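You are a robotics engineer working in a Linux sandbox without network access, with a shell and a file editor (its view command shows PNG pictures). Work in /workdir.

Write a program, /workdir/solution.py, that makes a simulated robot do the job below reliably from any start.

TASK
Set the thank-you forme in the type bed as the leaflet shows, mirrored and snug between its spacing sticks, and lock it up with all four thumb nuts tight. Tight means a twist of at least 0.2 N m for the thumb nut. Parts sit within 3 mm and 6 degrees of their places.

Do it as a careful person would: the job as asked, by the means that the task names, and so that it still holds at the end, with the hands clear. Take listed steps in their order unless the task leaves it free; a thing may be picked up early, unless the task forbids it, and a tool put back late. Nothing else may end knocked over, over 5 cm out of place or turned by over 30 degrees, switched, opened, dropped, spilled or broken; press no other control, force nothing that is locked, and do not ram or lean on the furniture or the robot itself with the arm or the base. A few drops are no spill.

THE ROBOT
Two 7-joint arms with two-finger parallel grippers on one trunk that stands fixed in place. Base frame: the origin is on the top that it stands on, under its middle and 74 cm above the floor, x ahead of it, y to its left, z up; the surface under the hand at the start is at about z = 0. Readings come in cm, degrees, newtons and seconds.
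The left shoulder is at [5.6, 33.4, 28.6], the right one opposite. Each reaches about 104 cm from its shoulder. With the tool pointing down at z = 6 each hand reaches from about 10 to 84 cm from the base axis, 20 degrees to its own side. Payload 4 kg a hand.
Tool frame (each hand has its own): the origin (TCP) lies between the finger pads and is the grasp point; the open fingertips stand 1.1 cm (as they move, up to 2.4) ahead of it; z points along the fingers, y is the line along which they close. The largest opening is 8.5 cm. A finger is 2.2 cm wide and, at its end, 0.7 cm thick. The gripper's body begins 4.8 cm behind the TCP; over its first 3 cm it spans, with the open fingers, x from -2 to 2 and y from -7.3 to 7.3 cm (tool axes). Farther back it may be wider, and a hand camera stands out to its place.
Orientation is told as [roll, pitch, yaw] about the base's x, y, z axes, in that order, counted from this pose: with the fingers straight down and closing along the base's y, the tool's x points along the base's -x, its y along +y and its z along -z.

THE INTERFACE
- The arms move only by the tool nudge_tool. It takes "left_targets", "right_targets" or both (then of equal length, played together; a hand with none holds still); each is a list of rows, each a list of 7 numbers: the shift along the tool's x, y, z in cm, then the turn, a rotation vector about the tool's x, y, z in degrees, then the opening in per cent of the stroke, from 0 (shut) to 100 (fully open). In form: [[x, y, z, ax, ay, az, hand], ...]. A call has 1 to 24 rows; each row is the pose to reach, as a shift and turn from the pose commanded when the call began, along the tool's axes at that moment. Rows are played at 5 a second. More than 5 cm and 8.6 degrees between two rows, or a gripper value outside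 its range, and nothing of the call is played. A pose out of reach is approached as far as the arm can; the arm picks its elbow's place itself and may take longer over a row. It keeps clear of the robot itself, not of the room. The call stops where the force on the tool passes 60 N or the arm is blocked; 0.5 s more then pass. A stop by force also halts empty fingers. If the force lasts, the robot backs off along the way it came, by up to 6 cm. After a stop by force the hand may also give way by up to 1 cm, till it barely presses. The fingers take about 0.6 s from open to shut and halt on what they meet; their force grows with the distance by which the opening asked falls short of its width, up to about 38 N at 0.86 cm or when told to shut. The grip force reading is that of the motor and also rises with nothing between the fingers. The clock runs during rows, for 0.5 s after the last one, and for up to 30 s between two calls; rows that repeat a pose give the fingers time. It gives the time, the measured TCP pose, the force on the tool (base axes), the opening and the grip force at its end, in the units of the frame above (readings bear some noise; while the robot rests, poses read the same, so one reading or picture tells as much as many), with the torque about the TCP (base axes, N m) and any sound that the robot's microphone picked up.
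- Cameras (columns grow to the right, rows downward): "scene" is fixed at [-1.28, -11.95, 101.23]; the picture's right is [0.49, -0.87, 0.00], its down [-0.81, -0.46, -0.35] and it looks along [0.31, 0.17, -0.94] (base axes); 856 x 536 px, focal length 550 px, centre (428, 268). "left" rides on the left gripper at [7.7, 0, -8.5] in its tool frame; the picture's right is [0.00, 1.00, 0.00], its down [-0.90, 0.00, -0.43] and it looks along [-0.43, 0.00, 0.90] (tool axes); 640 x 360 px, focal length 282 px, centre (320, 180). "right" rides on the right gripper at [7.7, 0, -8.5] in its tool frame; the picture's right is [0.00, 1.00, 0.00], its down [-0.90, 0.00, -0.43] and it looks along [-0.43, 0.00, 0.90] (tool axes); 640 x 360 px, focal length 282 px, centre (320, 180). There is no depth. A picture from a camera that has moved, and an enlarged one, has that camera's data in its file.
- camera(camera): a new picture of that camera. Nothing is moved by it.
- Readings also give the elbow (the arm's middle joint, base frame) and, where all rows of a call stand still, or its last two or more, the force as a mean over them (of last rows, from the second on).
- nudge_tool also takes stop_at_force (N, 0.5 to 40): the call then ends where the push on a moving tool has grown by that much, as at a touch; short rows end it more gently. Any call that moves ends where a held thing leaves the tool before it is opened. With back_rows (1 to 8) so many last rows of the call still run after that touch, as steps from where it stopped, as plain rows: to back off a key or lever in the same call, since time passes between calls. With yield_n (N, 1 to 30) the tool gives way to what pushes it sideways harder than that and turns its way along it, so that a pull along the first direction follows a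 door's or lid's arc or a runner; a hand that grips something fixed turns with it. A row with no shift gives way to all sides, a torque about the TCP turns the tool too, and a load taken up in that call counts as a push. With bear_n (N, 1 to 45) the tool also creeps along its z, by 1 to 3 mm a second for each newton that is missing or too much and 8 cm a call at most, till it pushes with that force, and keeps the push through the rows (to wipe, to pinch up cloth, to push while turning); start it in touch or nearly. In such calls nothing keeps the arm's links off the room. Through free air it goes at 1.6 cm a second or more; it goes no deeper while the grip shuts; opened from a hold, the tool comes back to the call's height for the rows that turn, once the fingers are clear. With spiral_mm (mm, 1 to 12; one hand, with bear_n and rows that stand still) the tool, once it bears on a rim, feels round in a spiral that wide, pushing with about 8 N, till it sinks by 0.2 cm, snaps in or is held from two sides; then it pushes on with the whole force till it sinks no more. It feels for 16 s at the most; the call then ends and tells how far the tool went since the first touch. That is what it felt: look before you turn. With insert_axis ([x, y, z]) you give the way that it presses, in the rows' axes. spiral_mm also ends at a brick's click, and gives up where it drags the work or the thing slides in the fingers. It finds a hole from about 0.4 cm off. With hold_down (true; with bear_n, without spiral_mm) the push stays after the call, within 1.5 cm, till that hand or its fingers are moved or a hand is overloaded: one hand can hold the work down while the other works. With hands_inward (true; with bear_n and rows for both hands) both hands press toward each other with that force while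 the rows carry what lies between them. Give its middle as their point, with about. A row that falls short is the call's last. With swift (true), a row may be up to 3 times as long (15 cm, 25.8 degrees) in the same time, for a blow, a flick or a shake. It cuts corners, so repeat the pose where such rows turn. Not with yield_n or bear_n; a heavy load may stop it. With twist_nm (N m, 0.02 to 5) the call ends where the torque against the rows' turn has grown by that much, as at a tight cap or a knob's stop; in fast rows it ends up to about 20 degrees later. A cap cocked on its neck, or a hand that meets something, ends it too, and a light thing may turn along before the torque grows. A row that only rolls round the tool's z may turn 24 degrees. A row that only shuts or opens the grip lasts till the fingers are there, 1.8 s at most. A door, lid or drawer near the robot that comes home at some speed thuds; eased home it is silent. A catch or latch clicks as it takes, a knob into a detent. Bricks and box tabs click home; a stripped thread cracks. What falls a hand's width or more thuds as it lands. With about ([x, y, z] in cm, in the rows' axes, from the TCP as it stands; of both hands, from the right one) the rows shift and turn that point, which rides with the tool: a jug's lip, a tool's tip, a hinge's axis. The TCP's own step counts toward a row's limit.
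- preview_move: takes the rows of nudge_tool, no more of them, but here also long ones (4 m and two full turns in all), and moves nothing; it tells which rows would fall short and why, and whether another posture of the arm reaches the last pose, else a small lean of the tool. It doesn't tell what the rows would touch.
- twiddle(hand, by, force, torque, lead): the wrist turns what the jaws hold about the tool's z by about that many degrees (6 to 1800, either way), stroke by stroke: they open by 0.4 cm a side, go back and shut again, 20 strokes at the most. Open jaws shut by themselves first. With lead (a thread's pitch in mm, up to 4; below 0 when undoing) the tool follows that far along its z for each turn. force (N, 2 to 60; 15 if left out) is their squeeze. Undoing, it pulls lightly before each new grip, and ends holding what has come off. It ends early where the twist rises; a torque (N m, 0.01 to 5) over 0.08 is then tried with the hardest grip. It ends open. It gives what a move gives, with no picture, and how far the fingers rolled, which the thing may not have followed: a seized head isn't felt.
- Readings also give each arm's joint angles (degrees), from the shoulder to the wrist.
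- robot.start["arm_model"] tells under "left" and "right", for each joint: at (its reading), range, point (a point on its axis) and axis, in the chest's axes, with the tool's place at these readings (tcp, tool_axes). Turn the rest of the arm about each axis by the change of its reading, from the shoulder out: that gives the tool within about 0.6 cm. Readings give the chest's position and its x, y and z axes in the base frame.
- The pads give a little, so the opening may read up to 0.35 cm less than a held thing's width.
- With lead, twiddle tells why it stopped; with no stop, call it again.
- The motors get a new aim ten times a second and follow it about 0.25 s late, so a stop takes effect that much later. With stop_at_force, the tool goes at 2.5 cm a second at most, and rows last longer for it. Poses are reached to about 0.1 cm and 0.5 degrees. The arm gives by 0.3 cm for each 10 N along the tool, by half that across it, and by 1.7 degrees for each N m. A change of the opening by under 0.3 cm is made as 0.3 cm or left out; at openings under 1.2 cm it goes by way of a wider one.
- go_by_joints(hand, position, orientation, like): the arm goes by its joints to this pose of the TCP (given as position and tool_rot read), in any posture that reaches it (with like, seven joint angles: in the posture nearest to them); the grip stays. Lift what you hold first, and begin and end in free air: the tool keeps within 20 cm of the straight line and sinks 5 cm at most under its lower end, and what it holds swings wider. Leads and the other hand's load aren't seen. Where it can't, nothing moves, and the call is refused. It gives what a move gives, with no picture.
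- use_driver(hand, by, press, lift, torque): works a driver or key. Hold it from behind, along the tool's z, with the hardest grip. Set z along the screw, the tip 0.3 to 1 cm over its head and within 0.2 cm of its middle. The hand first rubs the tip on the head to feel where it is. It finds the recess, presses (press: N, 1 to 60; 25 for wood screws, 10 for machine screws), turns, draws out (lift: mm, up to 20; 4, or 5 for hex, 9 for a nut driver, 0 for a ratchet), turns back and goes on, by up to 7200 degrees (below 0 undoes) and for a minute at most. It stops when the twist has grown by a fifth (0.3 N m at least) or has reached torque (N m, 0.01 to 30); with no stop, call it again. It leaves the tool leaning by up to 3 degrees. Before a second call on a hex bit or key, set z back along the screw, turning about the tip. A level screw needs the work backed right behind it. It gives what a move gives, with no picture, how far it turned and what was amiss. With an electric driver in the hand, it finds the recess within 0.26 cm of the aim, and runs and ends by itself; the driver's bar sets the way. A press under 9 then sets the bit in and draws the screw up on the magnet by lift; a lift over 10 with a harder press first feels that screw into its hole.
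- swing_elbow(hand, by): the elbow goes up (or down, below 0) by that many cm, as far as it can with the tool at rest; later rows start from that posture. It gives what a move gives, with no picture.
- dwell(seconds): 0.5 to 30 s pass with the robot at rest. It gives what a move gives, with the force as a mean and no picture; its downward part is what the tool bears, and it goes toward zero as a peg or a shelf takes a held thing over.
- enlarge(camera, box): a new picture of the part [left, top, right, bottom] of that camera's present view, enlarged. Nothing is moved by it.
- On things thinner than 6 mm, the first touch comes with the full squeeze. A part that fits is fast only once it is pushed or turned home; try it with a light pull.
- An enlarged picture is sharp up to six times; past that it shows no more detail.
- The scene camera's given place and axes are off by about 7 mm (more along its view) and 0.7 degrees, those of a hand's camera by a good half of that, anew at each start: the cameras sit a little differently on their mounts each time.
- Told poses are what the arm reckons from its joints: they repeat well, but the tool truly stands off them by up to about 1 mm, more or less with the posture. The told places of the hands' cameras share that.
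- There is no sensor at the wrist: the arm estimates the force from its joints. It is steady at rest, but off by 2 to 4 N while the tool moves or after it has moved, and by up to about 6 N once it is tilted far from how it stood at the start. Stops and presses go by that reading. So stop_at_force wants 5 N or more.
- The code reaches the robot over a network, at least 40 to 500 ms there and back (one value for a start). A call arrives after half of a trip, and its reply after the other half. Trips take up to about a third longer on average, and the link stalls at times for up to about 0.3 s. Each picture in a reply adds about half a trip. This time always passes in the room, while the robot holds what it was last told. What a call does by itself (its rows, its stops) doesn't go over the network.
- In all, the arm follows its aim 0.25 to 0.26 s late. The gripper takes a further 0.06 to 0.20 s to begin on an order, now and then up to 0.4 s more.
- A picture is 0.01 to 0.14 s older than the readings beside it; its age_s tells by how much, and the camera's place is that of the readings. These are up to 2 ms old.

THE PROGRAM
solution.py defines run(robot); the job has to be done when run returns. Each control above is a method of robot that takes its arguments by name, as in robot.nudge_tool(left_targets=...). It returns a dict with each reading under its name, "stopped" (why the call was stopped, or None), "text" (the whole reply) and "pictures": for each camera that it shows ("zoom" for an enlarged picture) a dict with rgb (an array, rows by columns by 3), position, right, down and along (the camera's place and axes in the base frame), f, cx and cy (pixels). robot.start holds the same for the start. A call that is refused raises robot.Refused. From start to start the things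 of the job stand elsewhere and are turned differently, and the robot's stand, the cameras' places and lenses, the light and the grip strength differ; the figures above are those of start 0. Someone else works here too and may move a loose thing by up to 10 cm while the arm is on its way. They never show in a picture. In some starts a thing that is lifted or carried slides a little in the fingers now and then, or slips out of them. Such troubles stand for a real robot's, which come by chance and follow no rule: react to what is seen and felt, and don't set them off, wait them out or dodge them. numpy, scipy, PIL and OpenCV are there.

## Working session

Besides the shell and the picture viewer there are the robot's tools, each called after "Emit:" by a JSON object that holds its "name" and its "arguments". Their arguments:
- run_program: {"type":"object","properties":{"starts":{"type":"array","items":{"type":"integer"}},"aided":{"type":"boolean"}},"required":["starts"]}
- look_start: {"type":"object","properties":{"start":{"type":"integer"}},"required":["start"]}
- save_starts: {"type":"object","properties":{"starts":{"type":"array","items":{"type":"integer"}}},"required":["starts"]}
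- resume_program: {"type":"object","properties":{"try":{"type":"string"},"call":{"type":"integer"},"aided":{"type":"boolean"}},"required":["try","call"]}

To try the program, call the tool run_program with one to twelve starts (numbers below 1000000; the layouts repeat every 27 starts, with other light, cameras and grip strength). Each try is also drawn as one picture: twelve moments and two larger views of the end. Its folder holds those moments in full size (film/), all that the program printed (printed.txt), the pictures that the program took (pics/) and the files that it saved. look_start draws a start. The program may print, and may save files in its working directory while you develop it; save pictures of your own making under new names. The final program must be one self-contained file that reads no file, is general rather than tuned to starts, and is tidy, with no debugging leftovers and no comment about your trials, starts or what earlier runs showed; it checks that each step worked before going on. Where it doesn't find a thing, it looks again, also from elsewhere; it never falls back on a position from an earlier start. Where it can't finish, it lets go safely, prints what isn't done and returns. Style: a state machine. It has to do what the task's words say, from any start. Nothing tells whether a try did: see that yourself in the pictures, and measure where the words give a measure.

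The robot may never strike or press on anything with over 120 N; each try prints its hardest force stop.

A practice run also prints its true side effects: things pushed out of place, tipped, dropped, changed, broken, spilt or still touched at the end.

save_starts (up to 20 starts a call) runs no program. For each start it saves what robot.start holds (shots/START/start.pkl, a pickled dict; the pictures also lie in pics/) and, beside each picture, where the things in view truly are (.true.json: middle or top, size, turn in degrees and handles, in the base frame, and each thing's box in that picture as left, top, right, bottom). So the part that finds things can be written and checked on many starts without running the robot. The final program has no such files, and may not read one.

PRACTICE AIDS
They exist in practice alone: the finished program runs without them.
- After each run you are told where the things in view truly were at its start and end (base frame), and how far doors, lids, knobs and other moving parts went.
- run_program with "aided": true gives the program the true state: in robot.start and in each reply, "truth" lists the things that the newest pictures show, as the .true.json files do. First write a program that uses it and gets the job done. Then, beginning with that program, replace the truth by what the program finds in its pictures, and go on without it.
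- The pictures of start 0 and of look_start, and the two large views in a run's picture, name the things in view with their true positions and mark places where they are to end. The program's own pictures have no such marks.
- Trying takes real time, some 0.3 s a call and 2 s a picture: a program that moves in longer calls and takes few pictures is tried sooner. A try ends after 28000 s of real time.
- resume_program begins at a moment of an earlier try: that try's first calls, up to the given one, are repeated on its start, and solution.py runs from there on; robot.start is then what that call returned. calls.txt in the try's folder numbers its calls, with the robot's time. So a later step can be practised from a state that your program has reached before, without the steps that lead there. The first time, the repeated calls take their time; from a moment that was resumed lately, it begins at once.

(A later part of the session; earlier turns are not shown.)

```bash
cd /workdir/dev; cat p2_vision.py; cat hooks.py hooks_run.py; cat mkinj.py
```

```text
# ---------------------------------------------------------------- seeing

GOOD_FIT, FAIR_FIT = 0.6, 0.5


class View:
    """A picture with its camera's pose. The fingers of a hand, open by gap, are left out of it."""

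    def __init__(self, picture, gap=None, mount_error=np.eye(4), table_colour=None):
        told = shift(*picture["position"])
        told[:3, :3] = np.transpose([picture["right"], picture["down"], picture["along"]])
        self.pose = told @ mount_error
        self.f = picture["f"]
        self.centre = np.array([picture["cx"], picture["cy"]]) - 0.5
        self.rgb = np.asarray(picture["rgb"], np.float32)
        self.log_colour = np.log(cv2.GaussianBlur(self.rgb, (0, 0), 0.8) + 4)
        self.table_colour = table_colour
        self.clear = np.pad(np.ones(np.subtract(self.rgb.shape[:2], 4), np.uint8), 2)
        for hull in () if gap is None else finger_hulls(gap - 0.1):
            corners = self.pixels(apply(inv(CAMERA @ mount_error), hull))
            cv2.fillConvexPoly(self.clear, cv2.convexHull(corners.astype(np.int32)), 0)

    def pixels(self, local):
        return self.centre + self.f * local[..., :2] / np.maximum(local[..., 2:], 0.1)

    def project(self, points):
        return self.pixels(apply(inv(self.pose), points))

    def ground(self, pixels, z):
        """Where the rays through these pixels meet the level z."""
        flat = (np.asarray(pixels, float) - self.centre) / self.f
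        rays = np.concatenate([flat, np.ones_like(flat[..., :1])], -1) @ self.pose[:3, :3].T
        return self.pose[:3, 3] + rays * (z - self.pose[2, 3]) / np.minimum(rays[..., 2:], -0.05)

    def shows(self, points):
        return sample(self.clear, self.project(points)[None])[0] > 0

    def mask(self, kind):
        """The pixels that have the colour of this kind of thing, judged against the table's."""
        colour = self.log_colour - self.table_colour
        red, yellow = colour[..., 0] - colour[..., 1], colour[..., 1] - colour[..., 2]
        light = colour[..., 1] - np.percentile(colour[..., 1], 75)
        table = (np.abs(red) < 0.1) & (np.abs(yellow) < 0.14) & (light > -0.6)
        masks = {"bar": red > 0.55,
                 "stick": (red < -0.33) & (yellow < -0.28),
                 "nut": (yellow > 0.55) & (red > 0.1) & (red < 0.55),
                 "sort": (yellow > 0.1) & (yellow < 0.5) & (red > 0) & (red < 0.09 + yellow / 2),
                 "maybe bar": (red > 0.35) & (yellow < 0.3),
                 "maybe stick": red < 0.35 * yellow - 0.1,
                 "maybe nut": yellow > 0.3,
                 "maybe sort": table,
                 "pale": (yellow > -0.06) & (red > -0.06) & (red < 0.2),
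                 "bed": (red + yellow < -0.1) & (red > -0.33) & (light < -0.25),
                 "case": (red > 0.14) & (red < 0.55) & (yellow < 0.3),
                 "table": table}
        return masks[kind].astype(np.uint8) & self.clear

    def paint(self, mask, things):
        """Draws the things into a mask, the farthest first. Glyphs come out as 0."""
        def outline(points):
            return np.int32(16 * np.clip(self.pixels(apply(local, points)), -2000, 2000))

        for thing in sorted(things, key=lambda thing: -norm(thing.pose[:3, 3] - self.pose[:3, 3])):
            local = inv(self.pose) @ thing.pose
            for piece in thing.shape.solids:
                cv2.fillConvexPoly(mask, cv2.convexHull(outline(piece)), 1, shift=4)
            if thing.shape.glyph and local[:3, 2] @ local[:3, 3] < -SORT_HEIGHT / 2:
                cv2.fillPoly(mask, [outline(ring @ np.eye(2, 3) + (0, 0, SORT_HEIGHT / 2))
                                    for ring in thing.shape.glyph], 0, shift=4)
        return mask

    def covered(self, things):
        """The pixels on these things and close by them."""
        return cv2.dilate(self.paint(np.zeros_like(self.clear), things), np.ones((7, 7), np.uint8))

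    def hide(self, things):
        """Leaves these things' pixels out of all fits."""
        self.clear = self.clear & (1 - self.covered(things))

    def blobs(self, kind, z, known=()):
        """The rectangle round each patch of a kind's colour at level z: pose, length, width."""
        mask = self.mask(kind) & (1 - self.covered(known))
        mask = cv2.morphologyEx(mask, cv2.MORPH_OPEN, np.ones((3, 3), np.uint8))
        for contour in cv2.findContours(mask, cv2.RETR_EXTERNAL, cv2.CHAIN_APPROX_NONE)[0]:
            outline = self.ground(contour[:, 0], z)[:, :2].astype(np.float32)
            centre, (length, width), yaw = cv2.minAreaRect(outline)
            if width > length:
                length, width, yaw = width, length, yaw + 90
            if cv2.contourArea(outline) > max(1.5, 0.45 * length * width):
                yield shift(*centre, z) @ turn(z=yaw), length, width


def sample(image, pixels):
    pixels = np.clip(pixels, -9, 9999).astype(np.float32)
    return cv2.remap(image, pixels[..., 0], pixels[..., 1], cv2.INTER_LINEAR)


def find_edges(shape, view, local, reach):
    """Looks across each visible edge of a shape, posed in the camera's frame, for its image.

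    Returns the edge points, the pixels found, the normals there, whether an edge was
    found at all, and the picture's scale in pixels to the cm."""
    points, along, face, other_face, outward, contrast = shape.edges.transpose(1, 0, 2)
    sight = inv(local)[:3, 3] - points
    pixels = view.pixels(apply(local, points))
    shown = ((sight * face).sum(1) > 0) != ((sight * other_face).sum(1) > 0)
    shown &= sample(view.clear, pixels[None])[0] > 0
    if shown.sum() < 12:
        return None
    points, pixels = points[shown], pixels[shown]
    tangent = view.pixels(apply(local, points + 0.01 * along[shown])) - pixels
    tangent /= norm(tangent, axis=1, keepdims=True) + 1e-12
    normal = tangent[:, ::-1] * (1, -1)
    outside = view.pixels(apply(local, points + 0.01 * outward[shown])) - pixels
    normal *= np.sign((normal * outside).sum(1))[:, None]

    scale = view.f / np.median(apply(local, points)[:, 2])
    radius = np.clip(reach * scale, 2.5, 60)
    steps = np.arange(-radius - 3, radius + 3.1, 0.5)
    across = pixels[:, None] + normal[:, None] * steps[:, None]
    profile = np.mean([sample(view.rgb, across + k * tangent[:, None]) for k in (-1, 0, 1)], axis=0)
    slope = gaussian_filter1d(profile, 1.6, axis=1, order=1)
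    fall = -(gaussian_filter1d(np.log(profile + 8), 2, axis=1, order=1)
             * contrast[shown, None]).sum(2) * sample(view.clear, across)
    gate = np.clip(2 * fall / (np.abs(fall).max(1, keepdims=True) + 1e-6), 0, 1)
    score = norm(slope, axis=2) * gate
    best = np.argmax((score * np.exp(-0.5 * (steps / radius) ** 2))[:, 5:-5], axis=1) + 5
    rows = np.arange(len(best))
    before, peak, after = (score[rows, best + k] for k in (-1, 0, 1))
    fine = np.clip((after - before) / np.maximum(2 * (2 * peak - before - after), 1e-6), -1, 1)
    found = pixels + normal * (steps[best] + 0.5 * fine)[:, None]
    return points, found, normal, (fall[rows, best] > 0.012) & (peak > 0.8), scale


def fit_edges(shape, views, local_pose, spread, reach):
    """Finds the x for which the shape at local_pose(x, view) best meets the pictures' edges.

    spread is how far each part of x is expected to be from zero. Also returns the share of
    the edges that are met."""
    spread = np.asarray(spread, float)
    x = np.zeros(len(spread))
    for radius in np.geomspace(reach, 0.06, 6):
        marks = [(view, find_edges(shape, view, local_pose(x, view), radius)) for view in views]
        marks = [(view, *mark) for view, mark in marks if mark]
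        if not marks:
            return x, 0.0

        def misses(guess):
            return np.concatenate([
                ((view.pixels(apply(local_pose(guess, view), points)) - found) * normal).sum(1)
                for view, points, found, normal, _, _ in marks])

        real = np.concatenate([mark[4] for mark in marks])
        scale = np.mean([mark[5] for mark in marks])
        for _ in range(4):
            miss = misses(x)
            slopes = np.transpose([(misses(x + step) - miss) * 1e3 for step in np.diag(spread) / 1e3])
            weight = real / (1 + (miss / max(0.6, radius * scale / 3)) ** 2) * 60 * len(marks) / len(miss)
            weighted = slopes.T * weight
            x = x - spread * np.linalg.solve(weighted @ slopes + np.eye(len(x)),
                                             weighted @ miss + x / spread)
    return x, float(np.mean(real / (1 + (misses(x) / max(1.2, 0.045 * scale)) ** 4)))


LYING = (1, 1, 0.02, 0.05, 0.05, 10)


def fit(shape, pose, views, spread=LYING, reach=0.5):
    """The thing of this shape that the views show near the given pose."""
    x, quality = fit_edges(shape, views, lambda x, view: inv(view.pose) @ moved(pose, x), spread, reach)
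    return Thing(shape, moved(pose, x), quality)


def best_fit(shape, poses, views, spread=LYING, reach=0.5):
    return max((fit(shape, pose, views, spread, reach) for pose in poses),
               key=lambda thing: thing.quality)


def find_bed(view):
    """The bed's pose, or None. Its studs, which stand out on the plate, tell which way it lies."""
    def stud_contrast(pose):
        patches = [apply(pose, np.add(list(product(np.linspace(-0.6, 0.6, 9), repeat=2)), stud)
                         @ np.eye(2, 3) + (0, 0, STUD_Z - 0.8)) for stud in STUDS]
        return np.median([sample(spots, view.project(patch)[None]).max() for patch in patches])

    spots = cv2.morphologyEx(view.log_colour[..., 2], cv2.MORPH_TOPHAT, np.ones((11, 11)))
    for pose, length, width in view.blobs("bed", PLATE_Z):
        if 17 < length < 25 and 14 < width < 23:
            beds = [fit(BED, pose @ turn(z=yaw) @ shift(*-BED_MIDDLE), [view],
                        (2, 2, 0.5, 0.4, 0.4, 10), 1.5) for yaw in range(0, 360, 90)]
            poses = [bed.pose for bed in beds if bed.quality > GOOD_FIT]
            best = max(poses, key=stud_contrast, default=None)
            if best is not None and stud_contrast(best) > 0.2:
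                return shift(*best[:2, 3]) @ turn(z=heading(best[:, 0]))
    return None


def find_leaflet(view, bed):
    """The leaflet's pose in the bed's frame, from the borders of its pictures, and the share of them seen."""
    seen = fit(BED, bed, [view], (2, 2, 0.02, 0.05, 0.05, 1), 2.5)
    bed = seen.pose if seen.quality > GOOD_FIT else bed
    ring = circle(1, corners=12) @ [(3.5, 0, 0), (0, 0, 2.9)]
    points = np.array([[np.add(middle, ring * scale * (1.15 if middle[2] < 10 else 1))
                        for middle in LEAFLET_PICTURES] for scale in (0.8, 1.25)]).reshape(2, -1, 3)
    green = cv2.GaussianBlur(view.log_colour[..., 1], (0, 0), 1.5)

    def borders(pose):
        inside, outside = sample(green, view.project(apply(bed @ pose, points)))
        return np.mean(np.tanh(5 * (outside - inside)) * (inside * outside > 0))

    leans = [turn(z=yaw) @ turn(x=LEAFLET_LEAN) for yaw in range(-12, 13, 2)]
    best = max((shift(x, y) @ lean for x, y, lean in product(np.arange(-10, 32, 0.7), np.arange(-24, 0, 0.6), leans)),
               key=borders)
    return best, borders(best)


def lookalikes(shape, pose):
    """The pose, and the one that only a close fit tells from it: a stick on its side, a bar turned round."""
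    return [pose] + [pose @ way for kind, way in (("stick", turn(x=90)), ("bar", turn(z=180))) if kind == shape.kind]


def find_plain_parts(view, floor):
    """The sticks, bars and nuts that lie flat. floor(pose) is the level that they lie on."""
    things = []
    for shape in (STICK, BAR, NUT):
        for pose, length, width in view.blobs(shape.kind, shape.size[2] / 2):
            if -1 < length - shape.size[0] < 2.2 and -0.6 < width - shape.size[1] < 2:
                pose[:3, 3] = view.ground(view.project(pose[:3, 3]), floor(pose) + pose[2, 3])
                things.append(best_fit(shape, lookalikes(shape, pose) if shape is BAR else [pose], [view]))
    return [thing for thing in things if thing.quality > GOOD_FIT]


def face_picture(shape, scale, parallax):
    """A sort's face, wood bright and glyph dark, at so many pixels to the cm.

    The top of the raised glyph appears shifted against the wood by the parallax."""
    size = np.floor(shape.size[:2] * scale).astype(int)
    face = np.ones(size[::-1] * 4, np.float32)
    for offset in np.linspace(0, parallax, 3):
        cv2.fillPoly(face, [np.int32(((ring + offset) * scale + size / 2) * 4) for ring in shape.glyph], 0)
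    return cv2.GaussianBlur(cv2.resize(face, tuple(size), interpolation=cv2.INTER_AREA), (0, 0), 0.6)


def match_glyphs(view, centre, radius, floor, scale=9):
    """Compares the view within a radius with the face of each sort, turned every way.

    For each place that looks like a sort, yields the rival matches there, the best first."""
    level = floor(shift(*centre[:2])) + SORT_HEIGHT - RELIEF
    ticks = np.arange(-radius - 2, radius + 2, 1 / scale)
    grid = np.stack([*np.meshgrid(ticks, ticks), np.zeros((len(ticks),) * 2)], -1)
    tone = cv2.GaussianBlur(view.log_colour @ np.float32(WOOD), (0, 0), 0.4 * view.f / view.pose[2, 3] / scale)
    wood = view.mask("pale").astype(np.float32)
    patch = np.ones((2 * scale,) * 2, np.uint8)
    matches = []
    for yaw in range(0, 360, 6):
        plane = shift(*centre[:2], level) @ turn(z=yaw)
        eye = apply(inv(plane), view.pose[:3, 3])
        pixels = view.pixels(apply(inv(view.pose) @ plane, grid))
        plan = sample(tone, pixels)
        likely = ((cv2.blur(sample(wood, pixels), (3 * scale,) * 2) > 0.06)
                  & (cv2.morphologyEx(plan, cv2.MORPH_GRADIENT, patch) > 0.25)
                  & (cv2.erode(sample(view.clear, pixels), patch) > 0))
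        for shape in SORTS.values() if likely.any() else ():
            face = face_picture(shape, scale, -RELIEF * eye[:2] / eye[2])
            score = cv2.matchTemplate(plan, face, cv2.TM_CCOEFF_NORMED)
            for row, column in np.argwhere((score > 0.65) & (score == cv2.dilate(score, None))):
                if likely[row + face.shape[0] // 2, column + face.shape[1] // 2]:
                    y, x = ticks[[row, column]] + (np.array(face.shape) - 1) / 2 / scale
                    matches.append(Thing(shape, plane @ shift(x, y), score[row, column]))
    matches.sort(key=lambda match: -match.quality)
    while matches:
        first, rivals = matches[0], {}
        for match in matches:
            if apart(match.pose, first.pose) < 1 and match.quality > first.quality - 0.12:
                rivals.setdefault((match.shape, match.pose[:3, 0] @ first.pose[:3, 0] > 0), match)
        matches = [match for match in matches if apart(match.pose, first.pose) > 2]
        yield list(rivals.values())[:4]


def find_sorts(view, centre, radius, floor):
    """The sorts that stand face up within a radius, told apart by their glyphs."""
    things = []
    for rivals in match_glyphs(view, centre, radius, floor):
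        fits = []
        for match in rivals:
            pose = match.pose.copy()
            base = floor(pose)
            pose[:3, 3] = view.ground(view.project(pose[:3, 3]), base + SORT_HEIGHT - RELIEF)
            pose[2, 3] = base + SORT_HEIGHT / 2
            thing = fit(match.shape, pose, [view], reach=0.15)
            fits.append(Thing(thing.shape, thing.pose, thing.quality * match.quality))
        things.append(max(fits, key=lambda thing: thing.quality))
    return [thing for thing in things if thing.quality > FAIR_FIT
            and view.shows(apply(thing.pose, thing.shape.corners[1::2])).all()]


CUBE_TURNS = [turn(*vector) for vector in Rotation.create_group("O").as_rotvec(degrees=True)]


class Silhouettes:
    """Fits a part that may lie any way up to the patches of its colour in some views."""

    def __init__(self, shape, views, known, supports):
        self.shape, self.views, self.supports = shape, views, supports
        self.random = np.random.default_rng(0)
        self.known = [view.paint(np.zeros_like(view.clear), known) for view in views]
        self.sure = [view.mask(shape.kind) for view in views]
        self.against = [view.clear & (1 - (sure | view.mask(f"maybe {shape.kind}")))
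                        for view, sure in zip(views, self.sure)]

    def votes(self, pose):
        """How many more pixels are explained with the part at this pose, and how many change."""
        gained = changed = 0
        for view, known, sure, against in zip(self.views, self.known, self.sure, self.against):
            painted = view.paint(known.copy(), [Thing(self.shape, pose)])
            change = (painted ^ known) & (sure | against)
            count = cv2.countNonZero(change)
            gained += count - 2 * cv2.countNonZero(change & (painted ^ sure))
            changed += count
        return gained, changed

    def gap(self, pose):
        """How far the part floats over what it could rest on."""
        points = apply(pose, self.shape.body)
        return np.min(points[:, 2] - levels(points, self.supports))

    def score(self, pose):
        gained, gap = self.votes(pose)[0], self.gap(pose)
        return gained - abs(gained) * (0.3 * max(-gap, 0) + 0.1 * np.clip(gap, 0, 0.6))

    def climb(self, pose, spread, steps):
        best = self.score(pose)
        for scale in np.geomspace(1, 0.05, steps):
            trial = moved(pose, self.random.normal(size=6) * spread * scale * (self.random.random(6) < 0.5))
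            if self.random.random() < 0.3 and spread[2]:
                trial = raised(trial, -self.gap(trial))
            score = self.score(trial)
            if score > best:
                best, pose = score, trial
        return pose

    def thing(self, pose):
        gained, changed = self.votes(pose)
        return Thing(self.shape, pose, gained / max(changed, 500))

    def near(self, pose):
        """The part close to a known pose."""
        return self.thing(self.climb(pose, (0.4, 0.4, 0, 0, 0, 8), 200))

    def anywhere(self, pose):
        """The part within a few cm of a pose, turned any way."""
        for reach in (1.5, 0.5):
            poses = [self.climb(pose @ way, [reach] * 3 + [25 * reach] * 3, 200) for way in CUBE_TURNS]
            pose = max((self.climb(pose, [0.3] * 3 + [10] * 3, 300)
                        for pose in sorted(poses, key=self.score)[-4:]), key=self.score)
        return self.thing(pose)

    def sharpened(self, pose):
        """A stick, bar or nut fitted to the edges near a rough pose: level, unless it fits better aslant."""
        shape = self.shape
        rim = shift(z=NUT_RIM if shape is NUT else 0)
        level = shift(*(pose @ rim)[:3, 3]) @ turn(z=heading(pose[:, 0])) @ inv(rim)
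        flat = best_fit(shape, lookalikes(shape, level), self.views, (1, 1, 0.3, 0.02, 0.02, 10), 0.7)
        aslant = best_fit(shape, lookalikes(shape, pose), self.views, (0.3, 0.3, 0.5, 10, 10, 10), 0.4)
        if shape is NUT and self.gap(flat.pose) < -NUT_RIM:
            flat.pose = flat.pose @ rim @ turn(x=180) @ inv(rim)
        return flat if flat.quality > aslant.quality - 0.08 else aslant



# ================= development harness =================
import time as _time, pickle as _pickle, traceback as _tb
_LOG=open('log.txt','w',buffering=1); _VIEWS=[]; _N=[0]; _TRUTH=[None]; _HELD=[None]; _STATE=['']; _SNAP={}
def _log(*a): _LOG.write(' '.join(map(str,a))+'\n')
def _p(T): return '(%.2f %.2f %.2f y%.1f t%.1f)'%(*T[:3,3],heading(T[:,0]),np.degrees(np.arccos(np.clip(abs(T[2,2]),0,1))))
_call=Rig.call
def _call2(self,control,**a):
    t=_time.time(); _N[0]+=1
    try: r=_call(self,control,**a)
    except Trouble as e: _N[0]-=1; _log('   refused',e); raise
    if r.get('truth'): _TRUTH[0]=r['truth']
    h=a.get('hand') or a.get('camera') or ('left' if 'left_targets' in a else 'right')
    if 'left_position' in r:
        _log('   #%d %s %s n%d'%(_N[0],control[:5],h[0],len(a.get(h+'_targets',[]))),{k:v for k,v in a.items() if 'targets' not in k and k!='hand'} or '',*[str(r[h+'_'+k]).replace(' ','') for k in('position','tool_rot','wrist_force','finger_gap')],'q',np.round(r[h+'_joint angles']).astype(int)[[2,3,5,6]],'t%.0f'%r['clock'],(r['stopped'] or '')[:90],{k:v for k,v in r.items() if not k.startswith(('left','right','chest','truth','text','pictures','stopped','clock'))} or '')
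        arm=self.arms[h=='right']
        if arm.opening==0 and _TRUTH[0] and _JOB[0].thing is not None and _STATE[0] not in('push_stick','tamp','drag'):
            if _STATE[0]=='pick' and arm.holding:
                c=_JOB[0].thing.pose[:3,3]; ds=[norm(c-u['centre']) for u in _TRUTH[0]]; k=int(np.argmin(ds)); _HELD[0]=_TRUTH[0][k]['name'] if ds[k]<1.2 else None
            us=[u for u in r.get('truth') or [] if u['name']==_HELD[0]]
            if us:
                u=min(us,key=lambda u:norm(u['centre']-arm.pose[:3,3])); _log('    H',apply(inv(arm.pose),u['centre']).round(2).tolist(),'tilt',u['tilt'],'at',u['centre'],'F',r[h+'_gripper_force'])
    return r
Rig.call=_call2
_look=Arm.look
def _look2(self,points=None):
    v=_look(self,points); v.n=_N[0]
    _VIEWS.append(dict(n=_N[0],arm=self.name,gap=self.gap,err=self.mount_error,col=v.table_colour,tool=self.pose,truth=_TRUTH[0],bed=_JOB[0].bed)); _log('   #%d look'%_N[0],self.name,'f%.0f'%v.f)
    return v
Arm.look=_look2
_JOB=[None]
def _cmp(t):
    if not _TRUTH[0]: return ''
    b=min(_TRUTH[0],key=lambda u:norm(np.array(u['centre'])-t.pose[:3,3]))
    d=t.pose[:3,3]-b['centre']
    return '' if norm(d)>2 else '~%s d(%.2f %.2f %.2f) y%.0f tilt%d'%(b['name'].replace('letter ','')[:7],*d,wrap(heading(t.pose[:,0])-b['yaw']-180),b['tilt'])
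def _t(t): return '%s %s q%.2f %s'%(t.shape.name,_p(t.pose),t.quality,_cmp(t))
_ex=Job.examine
def _ex2(self,shape,pose):
    r=_ex(self,shape,pose); _log(' examined',r and (_t(r),r.pose[2,:3].round(2))); return r
Job.examine=_ex2
_T0=_time.time(); _EXAM=[]; _INJECT=[0]; _SKIP=[False]
def print(*a): _log('PRINT',*a)
def _snapshot(j,name):
    L=lambda a:None if a is None else np.asarray(a).tolist()
    return dict(state=name,bed=L(j.bed),case=j.case and L(j.case.pose),arm=j.arm.name,arms=[(a.opening,a.parked,L(a.mount_error),L(a.table_colour)) for a in j.rig.arms],
        slots=[(bool(s.filled),bool(s.tight),bool(s.doubted)) for s in j.slots],slot=j.slot and j.slots.index(j.slot),things=[(t.shape.name,L(t.pose)) for t in j.things],
        missing=j.missing and (j.missing[0].name,L(j.missing[1])),jammed=bool(j.jammed),leaflet=(L(j.leaflet[0]),float(j.leaflet[1])))
def _restore(j,s,look=True):
    A=lambda a:None if a is None else np.array(a)
    SH={x.name:x for x in [*SORTS.values(),STICK,BAR,NUT]}
    j.bed=A(s['bed']); j.case=s['case'] and Thing(CASE,A(s['case'])); j.arm=j.rig.arms[s['arm']=='right']
    j.leaflet=(A(s['leaflet'][0]),s['leaflet'][1]); j.rig.learn_room(j.bed,*j.leaflet)
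    for a,(o,p,m,c) in zip(j.rig.arms,s['arms']): a.opening,a.parked,a.mount_error,a.table_colour=o,p,A(m),A(c)
    for x,v in zip(j.slots,s['slots']): x.filled,x.tight,x.doubted=v
    j.slot=None if s['slot'] is None else j.slots[s['slot']]; j.things=[Thing(SH[n],A(p)) for n,p in s['things']]
    j.missing=s['missing'] and (SH[s['missing'][0]],A(s['missing'][1])); j.jammed=s['jammed']
    def first():
        for spot in SURVEY[1:4]: j.scan(apply(j.bed,(*spot,0)),34,30,False)
        del j.find_bed
        return getattr(j,s['state'])
    j.find_bed=first
_RESUME=None
def _dump():
    _pickle.dump(_VIEWS,open('views.pkl','wb')); _pickle.dump(_SNAP,open('snap.pkl','wb')); _pickle.dump(_EXAM,open('exam.pkl','wb'))
_carry=Job.carry; _DROPPED=set(); _RNG=[None]
def _carry2(self):
    rng=_RNG[0]
    if self.slot not in _DROPPED and self.in_bed(self.transfer.goal):
        _DROPPED.add(self.slot)
        if rng.random()<_INJECT[0]:
            arm,shape,grip=self.arm,self.thing.shape,self.transfer.grip; goal=Thing(shape,self.transfer.goal)
            arm.load=apply(grip.held,shape.corners); arm.line(raised(arm.pose,CARRY_HEIGHT-self.thing.foot),step=1.2)
            way=arm.route(raised(grip.tool(goal.pose),CARRY_HEIGHT-goal.foot)); poses=[p for a,b in zip(way,way[1:]) for p in arm.sweep(a,b,2.5)]
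            u=min(1,rng.uniform(0,1.15)); arm.play(poses[:max(1,int(u*len(poses)))])
            tumble=rng.random()<0.5 and shape is not BAR and not self.in_bed(arm.pose,3)
            if tumble:
                for a in (50,-50,40,-40):
                    p=raised(arm.pose@(turn(x=a) if shape is STICK else turn(y=a)),1.5)
                    if arm.reaches(p,2): arm.fly(p); break
            arm.set_fingers(grip.width+1.2); self.rig.call('dwell',seconds=0.5); arm.set_fingers(0)
            _log('INJECTED',self.slot.label,'u%.2f'%u,'tumble',tumble,'bed',(inv(self.bed)@arm.pose)[:2,3].round(1))
            raise Trouble('injected drop')
    return _carry(self)
Job.carry=_carry2
_tighten=Job.tighten
def _tighten2(self):
    if not _SKIP[0]: return _tighten(self)
    self.slot.tight=True
    return self.accept
Job.tighten=_tighten2
def _wrap(name):
    f=getattr(Job,name)
    def g(self,*a,**k):
        _log('STATE',name,self.slot.label if self.slot else '','#%d real %.0f'%(_N[0],_time.time()-_T0))
        _STATE[0]=name
        if name in('choose','search','survey','inspect'): _SNAP[_N[0]]=_snapshot(self,name)
        if name=='accept': _dump()
        if _time.time()-_T0>_LIMIT: raise RuntimeError('development time limit')
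        r=f(self,*a,**k)
        if name=='calibrate':
            _log(' leaflet',_p(self.leaflet[0]),self.leaflet[1]); _log(' bed',_p(self.bed),*[(between(np.eye(4),a.mount_error).round(2).tolist(),a.table_colour.round(2)) for a in self.rig.arms])
        if name in('survey','search'):
            _log(' case',self.case and _p(self.case.pose),'found',sorted(t.shape.name[-5:] for t in self.things))
            for t in self.things:
                if name=='survey' or t.shape is self.missing[0]: _log('  thing',_t(t))
        if name=='choose' and r==self.approach:
            t=self.transfer; _log(' plan',self.thing.shape.name,t.arm.name,t.finish.__name__,'cost %.0f w%.1f open %.1f'%(t.grip.cost,t.grip.width,t.opening),_p(t.grip.taking(self.thing.pose)),'->',_p(t.goal),'lean',_p(t.grip.tool(t.goal))[-6:])
        return r
    g.__name__=name; setattr(Job,name,g)
_LIMIT=4200
for _n in 'find_bed find_leaflet calibrate survey choose search approach pick carry put_down drag slide_sort push_stick tamp lay_bar start_nut tighten check accept inspect recover finish'.split():
    _wrap(_n)
_fe=fit_edges
def fit_edges(shape,views,lp,spread,reach):
    import sys
    x,q=_fe(shape,views,lp,spread,reach); f=sys._getframe(1); names=[]
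    while f and len(names)<5: names.append(f.f_code.co_name); f=f.f_back
    who=[n for n in names if n in('measure_hold','calibrate','look_at_bed','sees_placed')]
    if who and not (who[0]=='look_at_bed' and reach>1 and q<0.6): _log('  fit',who[0],shape.name,np.round(x,2).tolist(),'q%.2f'%q)
    return x,q
_sa=Job.see_again
def _sa2(self,view,thing):
    r=_sa(self,view,thing); _log(' seen',r and _t(r)); return r
Job.see_again=_sa2
_mh=Job.measure_hold
def _mh2(self):
    _mh(self); _log(' hold',_t(Thing(self.thing.shape,self.arm.pose@self.transfer.grip.held)))
Job.measure_hold=_mh2
def _wrap_sil(name):
    f=getattr(Silhouettes,name)
    def g(self,pose):
        t0=_time.time(); r=f(self,pose); j=_JOB[0]
        _log(' silhouette',name,[v.n for v in self.views],'from',_p(pose),'->',_t(r),'up',r.pose[2,:3].round(2),'%.0fs'%(_time.time()-t0))
        _EXAM.append(dict(how=name,shape=self.shape.name,pose=pose,views=[v.n for v in self.views],known=[(t.shape.name,t.pose) for t in j.known()],supports=self.supports,result=r.pose,q=r.quality,truth=_TRUTH[0]))
        return r
    setattr(Silhouettes,name,g)
_wrap_sil('near'); _wrap_sil('anywhere')
def _setup(robot): pass
def run(robot):
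    job=_JOB[0]=Job(robot)
    _RNG[0]=np.random.default_rng(int(abs(sum(robot.start['left_position']))*100)+int(_T0)//3600)
    _setup(robot)
    if _RESUME: _restore(job,_RESUME)
    try: job.run()
    except Exception: _log(_tb.format_exc())
    if job.bed is not None: _log('BED',job.bed[0,3],job.bed[1,3],heading(job.bed[:,0]))
    _log('END real %.0f'%(_time.time()-_T0))
    _dump()
# usage: mkinj.py prob start start ...  -> x_inj.py
import sys,pickle
S=[pickle.load(open('/workdir/shots/%s/start.pkl'%k,'rb')) for k in sys.argv[2:]]
open('x_inj.py','w').write('''
def _setup(robot):
    if any(norm(np.subtract(p,robot.start['left_position']+robot.start['right_position']))<0.3 for p in %r): _INJECT[0]=%s; _SKIP[0]=True; _log('INJECTING')
'''%([list(s['left_position'])+list(s['right_position']) for s in S],sys.argv[1]))
```

```bash
cd /workdir/dev; cat x5.py; cat sm.py; cat sl.sh; cat dry.py | head -120; ls /workdir/runs 2>/dev/null | tail -30; ls /workdir
```

```text
def run(robot):
    rig=Rig(robot); arm=min(rig.arms,key=lambda a:a.pose[2,3]); arm.opening=arm.gap; h=arm.name
    out=open('log.txt','w',buffering=1)
    def show(tag,r): out.write(' '.join(map(str,[tag,r[h+'_position'],r[h+'_tool_rot'][2],'M',r[h+'_moment'][2],r[h+'_gripper_force'],(r['stopped'] or '')[:130],r.get('fingers rolled',''),r.get('sound','')]))+'\n')
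    home=shift(*arm.pose[:2,3],5.55); H=lambda:home@turn(z=heading(-arm.pose[:,0]))@DOWN
    arm.line(H()); show('tw',rig.call('twiddle',hand=h,by=1800,lead=1,torque=0.2)); arm.opening=arm.gap
    arm.line(H()); arm.line(H()@turn(z=arm.roll*-1 if False else -90))
    for tw in (0.2,0.25,0.3,0.25,0.3,0.25,0.3,0.35):
        P=H(); arm.set_fingers(0); m=rig.readings[h+'_moment'][2]
        show('twist %.2f from %.2f %.0f'%(tw,m,rig.readings[h+'_tool_rot'][2]),rig.call('nudge_tool',twist_nm=tw,**{h+'_targets':[[0,0,0,0,0,3*a,0] for a in range(1,25)]}))
        arm.set_fingers(3.6); arm.line(P@turn(z=7))
    arm.set_fingers(0)
    for k in range(30):
        r=rig.call('nudge_tool',**{h+'_targets':[[0,0,0,0,0,a,0] for a in (3,3,3)]}); out.write('%.2f '%r[h+'_moment'][2])
    arm.set_fingers(3.6)
import sys,re,glob
run=sys.argv[1]; starts=sys.argv[2:] or sorted((d.split('start')[1] for d in glob.glob('/workdir/runs/%03d_*'%int(run))),key=int)
AB=dict(choose='',approach='a',pick='p',carry='c',put_down='d',slide_sort='s',push_stick='u',check='k',accept='',search='S',recover='R',inspect='I',tamp='T',lay_bar='b',start_nut='n',tighten='t',drag='D',finish='F',find_bed='f',find_leaflet='',calibrate='C',survey='V')
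for s in starts:
    out=[]; cur=None; tr={}
    for l in open('/workdir/runs/%03d_start%s/log.txt'%(int(run),s)):
        if l.startswith('STATE'):
            m=re.match(r'STATE (\w+) (.*)#(\d+)',l); lab=m[2].strip().replace('spacing ','').replace(' in line ','').replace('thumb ','').replace(' lock bar','').replace(' ','')
            if lab!=cur: cur=lab; out.append([lab,m[3],''])
            out[-1][2]+=AB.get(m[1],'?')
        elif l.startswith('INJECTED'): out[-1][2]+='*'
        elif l.startswith('PRINT') and 'injected' not in l:
            out[-1][2]+='!'; k=re.sub(r'stopped in row \d+ \(\w+ hand\): |; the commanded.*','',l[6:].strip())[:70]; tr[k]=tr.get(k,0)+1
        elif l.startswith(('Traceback','END')) or 'Error' in l: tr[l.strip()[:60]]=1
    print(s,' '.join('%s#%s:%s'%(a,n,q if len(q)<46 else q[:38]+'..'+q[-6:]) for a,n,q in out if q not in('apcduk','apcdapsk','apcbk','apcnktk','apcnkt','fCV','Iapcbk')),'\n    ',tr)
# sl.sh run from to : log lines between call numbers
awk -v a=$2 -v b=$3 '{if(match($0,/^   #[0-9]+/)){n=substr($0,5,RLENGTH-4)+0}} n>=a&&n<=b' /workdir/runs/$1/log.txt | sed -e 's/; the commanded pose.*//' -e 's/stopped in row/ST/' -e "s/'stop_at_force'/F/" -e 's/the force on the tool changed by as much as was asked.*/touch/' | cut -c1-${4:-190}
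from core import *
import core,pickle,sys,time
LAY=pickle.load(open('lay.pkl','rb')); SH={x.name:x for x in [*SORTS.values(),STICK,BAR,NUT]}
class Fake:
    class Refused(Exception): pass
    def __init__(s,k):
        s.start=pickle.load(open('/workdir/shots/%d/start.pkl'%k,'rb')); s.start.pop('pictures'); s.r=dict(s.start); s.rows=0; s.minc=99; s.minup=9
    def nudge_tool(s,**a):
        h='left' if 'left_targets' in a else 'right'; arm=s.job.rig.arms[h=='right']; P=arm.pose; last=P; roll=arm.roll
        for row in a[h+'_targets']:
            p=P@motion(row); w=between(last,p); last=p; s.rows+=1
            if norm(w[:3])>5 or norm(w[3:])>8.6: raise s.Refused('row too long %s'%w.round(1))
            st=arm.stance(p); roll+=wrap(st[5]-roll); c=arm.clearance(p); s.at=s.rows if c<s.minc else s.at; s.minc=min(s.minc,c); s.upat=s.rows if links(st)[0][0]/42<s.minup else s.upat; s.minup=min(s.minup,links(st)[0][0]/42)
            if abs(roll)>175: print('   ROLL',roll)
        r=s.r=dict(s.r); r[h+'_position']=p[:3,3]; r[h+'_tool_rot']=Rotation.from_matrix((p@inv(DOWN))[:3,:3]).as_euler('xyz',degrees=True)
        r[h+'_joint angles']=[0]*6+[-arm.side*roll]; r[h+'_elbow']=arm.shoulder+apply(turn(z=st[0]),links(st)[0]); r['stopped']=None
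        r[h+'_finger_gap']=row[6]*.085 or (s.job.transfer.grip.width if s.hold else 0)
        return r
    def swing_elbow(s,**a): return s.r
    def dwell(s,**a): return s.r
    def twiddle(s,**a): return dict(s.r,stopped='torque asked')
class FV:
    def __init__(s,pose=None): s.pose=pose
    def mask(s,k): return np.ones((9,9),np.uint8)
    def project(s,p): return np.full((len(p),2),4.)
def make(k):
    f=Fake(k); j=f.job=Job(f); bed,case,T=LAY[k]; f.hold=True
    if bed is None: bed=shift(*case[:2,3])@turn(z=45)@shift(-36,-5)
    j.bed=bed; j.case=Thing(CASE,case); j.leaflet=(find_leaflet(View(pickle.load(open('/workdir/shots/%d/start.pkl'%k,'rb'))['pictures']['scene']),bed)[0]@shift(-20*(k==12)),1); j.rig.learn_room(j.bed,*j.leaflet)
    j.things=[Thing(SH[n],p.copy()) for n,p in T if abs(p[1,3])<70 and not(n=='thumb nut' and p[1,3]>40)]; j.survey_views=[FV()]
    for a in j.rig.arms: a.look=lambda p=None,a=a:FV(a.pose@CAMERA)
    j.look_at_bed=lambda r=0:True; j.see_again=lambda v,t:Thing(t.shape,t.pose); j.measure_hold=lambda:None; j.sees_placed=lambda s:True
    return f,j
def drive(f,j,until=lambda:False):
    st=j.next_step; ev=[]
    while st and not until():
        if st==j.search and j.thing and j.transfer and j.transfer.finish==j.drag:
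            ev.append('DRAG%s'%j.transfer.goal[:2,3].round()); j.things.append(Thing(j.thing.shape,j.transfer.goal)); j.transfer=None; st=j.next_step
        if st==j.search:
            if j.thing: ev.append('NOPLAN %s %s'%(j.slot.label,j.thing.pose[:3,3].round()))
            j.slot.filled=j.slot.tight=True; st=j.next_step
        if st==j.approach:
            t=j.transfer; lean=np.degrees(np.arccos(min(1,-t.grip.taking(j.thing.pose)[2,2]))); l2=np.degrees(np.arccos(min(1,-t.grip.tool(t.goal)[2,2])))
            if not j.in_bed(t.goal) or lean>1 or t.opening-t.grip.width<1.3 and t.finish!=j.slide_sort: ev.append('%s:%s%d%s%s'%(j.thing.shape.name[-3:],t.arm.name[0],round(lean),'' if j.in_bed(t.goal) else '>%d'%round(l2),'' if t.opening-t.grip.width>1.3 else '(%.1f)'%(t.opening-t.grip.width)))
        try: st=st()
        except Trouble as e: ev.append('TROUBLE %s %s %s'%(st.__name__,j.slot.label,e)); break
    return ev
if __name__=='__main__':
  for k in map(int,sys.argv[1:]):
    t0=time.time(); f,j=make(k); ev=[]; n=[]
    for a in j.rig.arms: a.park()
    def fe(sh,views,*a): n.append(len(views)); raise StopIteration
    for arm in j.rig.arms[::-1]:
        core.fit_edges=fe; A=j.rig.arms
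        class L(list):
            def __getitem__(s,i): return [arm] if isinstance(i,slice) else list.__getitem__(s,i)
        j.rig.arms=L(A)
        try: j.calibrate()
        except StopIteration: pass
        j.rig.arms=A; core.fit_edges=fit_edges
    for sp in SURVEY:
        try: j.look_at(apply(j.bed,(*sp,0)),34)
        except Trouble as e: ev.append('survey %s %s'%(apply(j.bed,(*sp,0))[:2].round(),str(e)[:12]))
    ev+=drive(f,j)
    print(k,n,'rows',f.rows,'minc %.1f@%d up %.2f@%d t%.0f'%(f.minc,f.at,f.minup,f.upat,time.time()-t0),'park',[a.pose[:2,3].round().tolist() for a in j.rig.arms][1],*ev,flush=True)
012_start5
012_start6
012_start7
013_start0
013_start1
013_start10
013_start11
013_start2
013_start3
013_start4
013_start5
013_start6
013_start7
013_start8
013_start9
014_start1
014_start10
014_start12
014_start13
014_start14
014_start15
014_start16
014_start17
014_start18
014_start19
014_start2
014_start7
015_start19
016_start19
017_start18
dev
pics
runs
shots
solution.py
start0
v
```

```bash
cd /workdir/dev; python3 sm.py 14 2 | cut -c1-900; sh sl.sh 014_start2 735 790 150 | grep -v nudge | head -60; cat why.py | head -40
```

```text
2 stick1#75:aSapc*RSapcduk T1#151:apc*RSapcdapsk A1#242:apc*RSapsk N1#290:Iapc*RSapcdapsk stick2#382:apc*RSapcduk U2#519:apc*RSapcdapsk heart2#587:Iapcdapsk side#653:Iapc*RS foot#690:Iapcdapc*RSSSSSSSSSSSSSSSF! 
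     {'Not done: foot lock bar, thumb nut 1, thumb nut 2, thumb nut 3, thumb ': 1, 'END real 2221': 1}
   #735 dwell r n0 {'seconds': 0.5} [36.36,24.24,7.23] [-0.1,-0.1,-135.1] [-0.1,-2.2,0.5] 6.23 q [ 14  55  68 -10] t1437  
    H [0.07, 0.13, 4.34] tilt 35 at [36.5, 24.2, 2.9] F 33.2
INJECTED foot lock bar u1.00 tumble False bed [ 6.5 13. ]
PRINT carry: injected drop
STATE recover foot lock bar #736 real 1352
   #737 dwell r n0 {'seconds': 1} [36.37,24.24,7.23] [-0.1,-0.1,-135.1] [-0.3,-0.9,1.0] 0.0 q [ 14  55  68 -10] t1441  
    H [0.07, 0.13, 4.33] tilt 35 at [36.5, 24.2, 2.9] F 33.2
    H [0.08, 0.14, 9.09] tilt 35 at [36.5, 24.2, 2.9] F 33.7
STATE search foot lock bar #739 real 1356
   #741 look right f282
  fit look_at_bed bed [0.07, -0.03, 0.01, 0.0, -0.0, -0.03] q0.67
  fit look_at_bed bed [-0.2, -0.76, 0.0, 0.0, 0.0, 0.3] q0.09
  fit look_at_bed bed [-1.62, 1.83, 0.0, 0.0, 0.0, -3.39] q0.09
  fit look_at_bed bed [-0.2, 0.24, 0.0, 0.0, -0.0, -5.91] q0.04
  fit look_at_bed bed [-0.19, -0.22, 0.0, 0.0, -0.0, -0.22] q0.14
  fit look_at_bed bed [-0.13, -0.13, 0.0, 0.0, -0.0, 0.25] q0.02
  fit look_at_bed bed [-0.16, -0.16, 0.0, 0.0, -0.0, 0.3] q0.01
  fit look_at_bed bed [-0.16, -0.16, 0.0, 0.0, -0.0, 0.11] q0.02
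  fit look_at_bed bed [-0.9, 0.82, 0.0, -0.0, 0.0, 2.47] q0.18
  fit look_at_bed bed [-0.52, 0.49, 0.0, 0.0, -0.0, 2.83] q0.09
  fit look_at_bed bed [0.05, -0.06, 0.0, 0.0, -0.0, -4.99] q0.05
  fit look_at_bed bed [0.03, -0.03, 0.0, 0.0, -0.0, -0.15] q0.23
  fit look_at_bed bed [2.01, -2.03, 0.0, -0.0, 0.0, -1.2] q0.11
  fit look_at_bed bed [0.0, 0.0, 0.0, 0.0, 0.0, 0.0] q0.00
  fit look_at_bed bed [0.0, 0.0, 0.0, 0.0, 0.0, 0.0] q0.00
  fit look_at_bed bed [0.47, -0.44, 0.0, -0.0, 0.0, 2.06] q0.14
  fit look_at_bed bed [0.85, 2.45, 0.0, 0.0, -0.0, -3.09] q0.14
  fit look_at_bed bed [3.23, 1.05, 0.0, 0.0, 0.0, 0.0] q0.29
  fit look_at_bed bed [0.04, -0.04, 0.01, 0.0, -0.0, -0.1] q0.27
  fit look_at_bed bed [0.01, -0.01, 0.0, 0.0, -0.0, -0.09] q0.01
  fit look_at_bed bed [0.0, 0.0, 0.0, 0.0, 0.0, 0.0] q0.00
  fit look_at_bed bed [0.0, 0.0, 0.0, 0.0, 0.0, 0.0] q0.00
  fit look_at_bed bed [-1.14, 1.31, 0.0, -0.0, 0.0, 0.42] q0.38
  fit look_at_bed bed [0.87, -0.76, 0.0, 0.0, 0.0, 0.24] q0.38
  fit look_at_bed bed [1.13, -1.06, 0.0, 0.0, 0.0, 0.09] q0.29
  fit look_at_bed bed [0.07, -0.03, 0.01, 0.0, -0.0, -0.07] q0.67
  fit look_at_bed bed [0.02, 0.02, 0.0, 0.0, 0.0, -0.12] q0.34
  fit look_at_bed bed [0.01, 0.01, 0.0, 0.0, -0.0, -0.29] q0.31
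  fit look_at_bed bed [0.02, 0.02, 0.01, 0.0, -0.0, -0.34] q0.20
  fit look_at_bed bed [0.97, 0.45, -0.0, -0.0, 0.0, 1.68] q0.14
  fit look_at_bed bed [-0.62, 0.61, 0.0, 0.0, -0.0, -5.99] q0.10
  fit look_at_bed bed [0.77, -1.73, 0.0, 0.0, -0.0, 1.96] q0.12
  fit look_at_bed bed [-0.79, -0.91, 0.01, 0.0, -0.0, 0.01] q0.45
  fit look_at_bed bed [-0.66, -0.7, 0.0, 0.0, 0.0, 1.58] q0.11
  fit look_at_bed bed [-0.73, -0.77, 0.0, 0.0, 0.0, 1.39] q0.08
  fit look_at_bed bed [-0.81, -0.83, 0.0, 0.0, 0.0, 0.8] q0.07
  fit look_at_bed bed [-1.52, 0.9, -0.0, -0.0, 0.0, 0.91] q0.19
  fit look_at_bed bed [-0.52, 0.76, -0.0, 0.0, -0.0, -2.97] q0.03
  fit look_at_bed bed [1.19, -1.11, 0.0, -0.0, 0.0, 1.65] q0.11
  fit look_at_bed bed [-1.06, -1.18, 0.01, 0.0, -0.0, -0.03] q0.50
  fit look_at_bed bed [1.06, -3.29, 0.01, 0.0, 0.0, -0.05] q0.49
  fit look_at_bed bed [-1.22, -1.17, 0.0, 0.0, -0.0, -0.9] q0.03
  fit look_at_bed bed [-1.06, -1.08, 0.0, 0.0, -0.0, 0.53] q0.06
  fit look_at_bed bed [0.09, -0.21, 0.0, -0.0, 0.0, 1.98] q0.17
  fit look_at_bed bed [0.2, -0.49, 0.0, 0.0, 0.0, 0.13] q0.11
  fit look_at_bed bed [1.54, -0.59, 0.0, 0.0, 0.0, 0.84] q0.12
  fit look_at_bed bed [1.47, 1.37, 0.01, 0.0, 0.0, -0.2] q0.49
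  fit look_at_bed bed [0.0, 0.0, 0.0, 0.0, 0.0, 0.0] q0.00
  fit look_at_bed bed [1.39, 1.23, -0.0, -0.0, 0.0, -3.34] q0.06
  fit look_at_bed bed [1.56, 1.42, -0.0, -0.0, 0.0, -2.5] q0.05
from dry import *
from collections import Counter
def why(arm,tool,margin=.5):
    wrist = tool[:3, 3] - HAND * tool[:3, 2] - arm.shoulder
    if tool[2,2]>-.35: return 'lean'
    if norm(wrist)<=WRIST_REACH[0]: return 'near'
    if norm(wrist)>=WRIST_REACH[1]: return 'far'
    st=arm.stance(tool); upper, fore, hand = map(unit, links(st))
    if abs(st[0])>=115: return 'bearing'
    if upper[0]<=.2: return 'upper'
    if hand@fore<=-.3: return 'fold'
    if not wrist_bend(st)>.5+.4*hand[2]: return 'bend'
    if abs(st[5])>=ROLL_LIMIT: return 'roll'
    centres = apply(tool, HAND_BALLS[:, :3]); radii=HAND_BALLS[:,3]
    for i,(pose,size,r) in enumerate(arm.rig.obstacles+arm.other.rest):
        if (box_distance(centres,pose,size)-r-radii).min()<=margin: return ['mast','foot','bracket','colL','colR','leaflet','wall','rest'][i]
    if arm.clearance(tool)<=margin: return 'armmast%d'%arm.clearance(tool)
    return 'OK'
def show(k,xy):
    f,j=make(k); t=min(j.things,key=lambda t:norm(t.pose[:2,3]-xy)); j.thing=t; print(k,t.shape.name,t.pose[:2,3].round(1),heading(t.pose[:,0]).round())
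    for arm in j.rig.arms:
        c={}
        for g in carrying_grips(t,LARGE_LEANS,(0,1,-1)):
            tool=g.taking(t.pose); w=why(arm,tool)
            if w=='OK': w='up-'+why(arm,raised(tool,CLEAR_HEIGHT))
            if w=='up-OK' and hand_room(tool,g.width,g.width+.64,j.boxes(t.pose))<.05: w='room'
            c.setdefault(w,set()).add(round(np.degrees(np.arccos(min(1,-tool[2,2])))))
        print('  ',arm.name,{k:(min(v),max(v)) for k,v in c.items()})
if __name__=='__main__':
  for k,xy in [(1,(9,20)),(1,(2,8)),(2,(4,-10)),(3,(12,19)),(8,(0,-15)),(11,(8,-8))]: show(k,xy)
```

```bash
cd /workdir/dev; grep -h -B1 "twidd" ../runs/014_start13/log.txt | cut -c1-175 | head -30
```

```text
   #497 nudge r n8 {'stop_at_force': 10} [39.58,8.13,5.62] [0.2,0.3,-120.0] [1.4,0.2,0.2] 3.53 q [-7 87 47  4] t988  
   #498 twidd r n0 {'by': 1800, 'lead': 1, 'torque': 0.4} [39.66,8.2,5.4] [0.2,-0.5,30.2] [2.1,0.6,0.2] 3.8 q [  42   89   55 -170] t1051  {'fingers rolled': 930.0, 'strokes':
   #499 nudge r n3 {'stop_at_force': 10} [39.61,8.12,5.6] [0.1,0.0,30.2] [1.7,-0.6,-0.3] 3.8 q [  42   88   56 -170] t1053  
   #500 twidd r n0 {'by': 1800, 'lead': 1, 'torque': 0.4} [39.57,8.12,5.46] [0.3,-0.3,29.8] [1.5,0.6,0.3] 3.8 q [  41   89   55 -170] t1124  {'fingers rolled': 900.0, 'strokes
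   #501 nudge r n3 {'stop_at_force': 10} [39.56,8.15,5.55] [-0.3,0.0,29.8] [1.1,-0.1,-0.5] 3.8 q [  42   88   56 -171] t1126  
   #502 twidd r n0 {'by': 1800, 'lead': 1, 'torque': 0.4} [39.59,8.13,5.44] [-0.1,0.2,143.1] [2.2,0.5,-0.5] 3.76 q [ 13  88  47 -78] t1192  {'fingers rolled': 608.0, 'strokes'
   #503 nudge r n3 {'stop_at_force': 10} [39.6,8.13,5.54] [-0.2,-0.3,143.1] [2.4,-0.3,-0.4] 3.76 q [ 13  88  48 -77] t1193  
   #504 twidd r n0 {'by': 1800, 'lead': 1, 'torque': 0.4} [39.56,8.16,5.61] [-0.4,-0.4,-163.0] [1.4,0.7,-1.7] 3.67 q [ -2  87  47 -34] t1227 the twist at the wrist rose to the
--
   #615 nudge r n8 {'stop_at_force': 10} [33.07,8.14,5.56] [0.3,0.1,-120.2] [3.1,0.0,0.1] 3.49 q [ 9 96 42 10] t1495  
   #616 twidd r n0 {'by': 1800, 'lead': 1, 'torque': 0.4} [33.11,8.08,5.37] [0.3,-0.6,30.3] [1.9,0.6,0.0] 3.76 q [  45   98   51 -170] t1559  {'fingers rolled': 930.0, 'stroke
   #617 nudge r n3 {'stop_at_force': 10} [33.1,8.12,5.62] [0.1,0.2,30.3] [2.6,-0.5,0.2] 3.76 q [  47   97   54 -170] t1560  
   #618 twidd r n0 {'by': 1800, 'lead': 1, 'torque': 0.4} [33.17,8.21,5.54] [0.5,-0.6,30.5] [1.8,-0.3,-0.5] 3.76 q [  43   98   51 -171] t1632  {'fingers rolled': 900.0, 'stro
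   #619 nudge r n3 {'stop_at_force': 10} [33.11,8.14,5.57] [-0.3,0.2,30.6] [1.7,-0.5,-0.5] 3.76 q [  44   97   52 -172] t1634  
   #620 twidd r n0 {'by': 1800, 'lead': 1, 'torque': 0.4} [33.17,8.15,5.56] [-0.1,-0.3,3.1] [1.1,0.7,-1.3] 3.72 q [ 110   98  109 -175] t1696  {'fingers rolled': 420.0, 'strok
   #621 nudge r n3 {'stop_at_force': 10} [33.06,8.08,5.55] [-0.1,-0.3,3.1] [1.8,-0.2,-1.6] 3.72 q [ 109   98  108 -175] t1698  
   #622 twidd r n0 {'by': 1800, 'lead': 1, 'torque': 0.4} [33.03,8.12,5.59] [-0.5,-0.3,-176.4] [1.3,0.3,0.4] 3.8 q [ 22  97  44 -34] t1752 the twist at the wrist rose to the t
--
   #662 nudge l n7 {'stop_at_force': 10} [27.42,0.99,5.65] [0.1,-0.1,120.2] [-1.9,1.3,0.1] 3.53 q [  4 117  30   9] t1834  
   #663 twidd l n0 {'by': 1800, 'lead': 1, 'torque': 0.4} [27.44,1.08,5.42] [0.3,-0.9,-99.9] [0.7,2.3,-1.0] 3.8 q [-63 117  52 166] t1897  {'fingers rolled': 940.0, 'strokes':
   #664 nudge l n3 {'stop_at_force': 10} [27.37,1.01,5.57] [0.0,0.3,-99.8] [-0.4,1.0,-3.0] 3.8 q [-63 116  54 166] t1899  
   #665 twidd l n0 {'by': 1800, 'lead': 1, 'torque': 0.4} [27.4,1.03,5.36] [0.8,0.2,-100.3] [-2.2,-0.1,-3.5] 3.76 q [-64 116  55 165] t1971  {'fingers rolled': 900.0, 'strokes
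   #666 nudge l n3 {'stop_at_force': 10} [27.42,0.95,5.58] [0.1,0.1,-100.3] [-0.6,0.3,-2.1] 3.76 q [-65 116  56 166] t1972  
   #667 twidd l n0 {'by': 1800, 'lead': 1, 'torque': 0.4} [27.49,1.01,5.54] [0.3,0.5,-4.9] [-1.7,1.3,-1.0] 3.72 q [-45 116  42  86] t2023 the twist at the wrist rose to the to
--
   #717 nudge r n7 {'stop_at_force': 10} [27.4,-5.31,5.6] [0.3,-0.3,-149.8] [3.3,0.5,0.0] 3.53 q [-22 123  29 -47] t2141  
   #718 twidd r n0 {'by': 1800, 'lead': 1, 'torque': 0.4} [27.41,-5.36,5.39] [0.8,-0.1,9.6] [1.7,0.7,0.5] 3.8 q [  48  126   38 -172] t2205  {'fingers rolled': 920.0, 'strokes
   #719 nudge r n3 {'stop_at_force': 10} [27.35,-5.32,5.63] [0.1,0.0,9.6] [2.7,-0.1,-0.3] 3.8 q [  51  125   40 -172] t2206  
   #720 twidd r n0 {'by': 1800, 'lead': 1, 'torque': 0.4} [27.4,-5.36,5.3] [0.6,0.1,9.2] [1.0,0.6,-0.8] 3.8 q [  51  126   39 -170] t2278  {'fingers rolled': 900.0, 'strokes':
   #721 nudge r n3 {'stop_at_force': 10} [27.34,-5.3,5.65] [-0.1,0.2,9.2] [1.7,0.7,0.1] 3.8 q [  53  125   41 -171] t2279  
```

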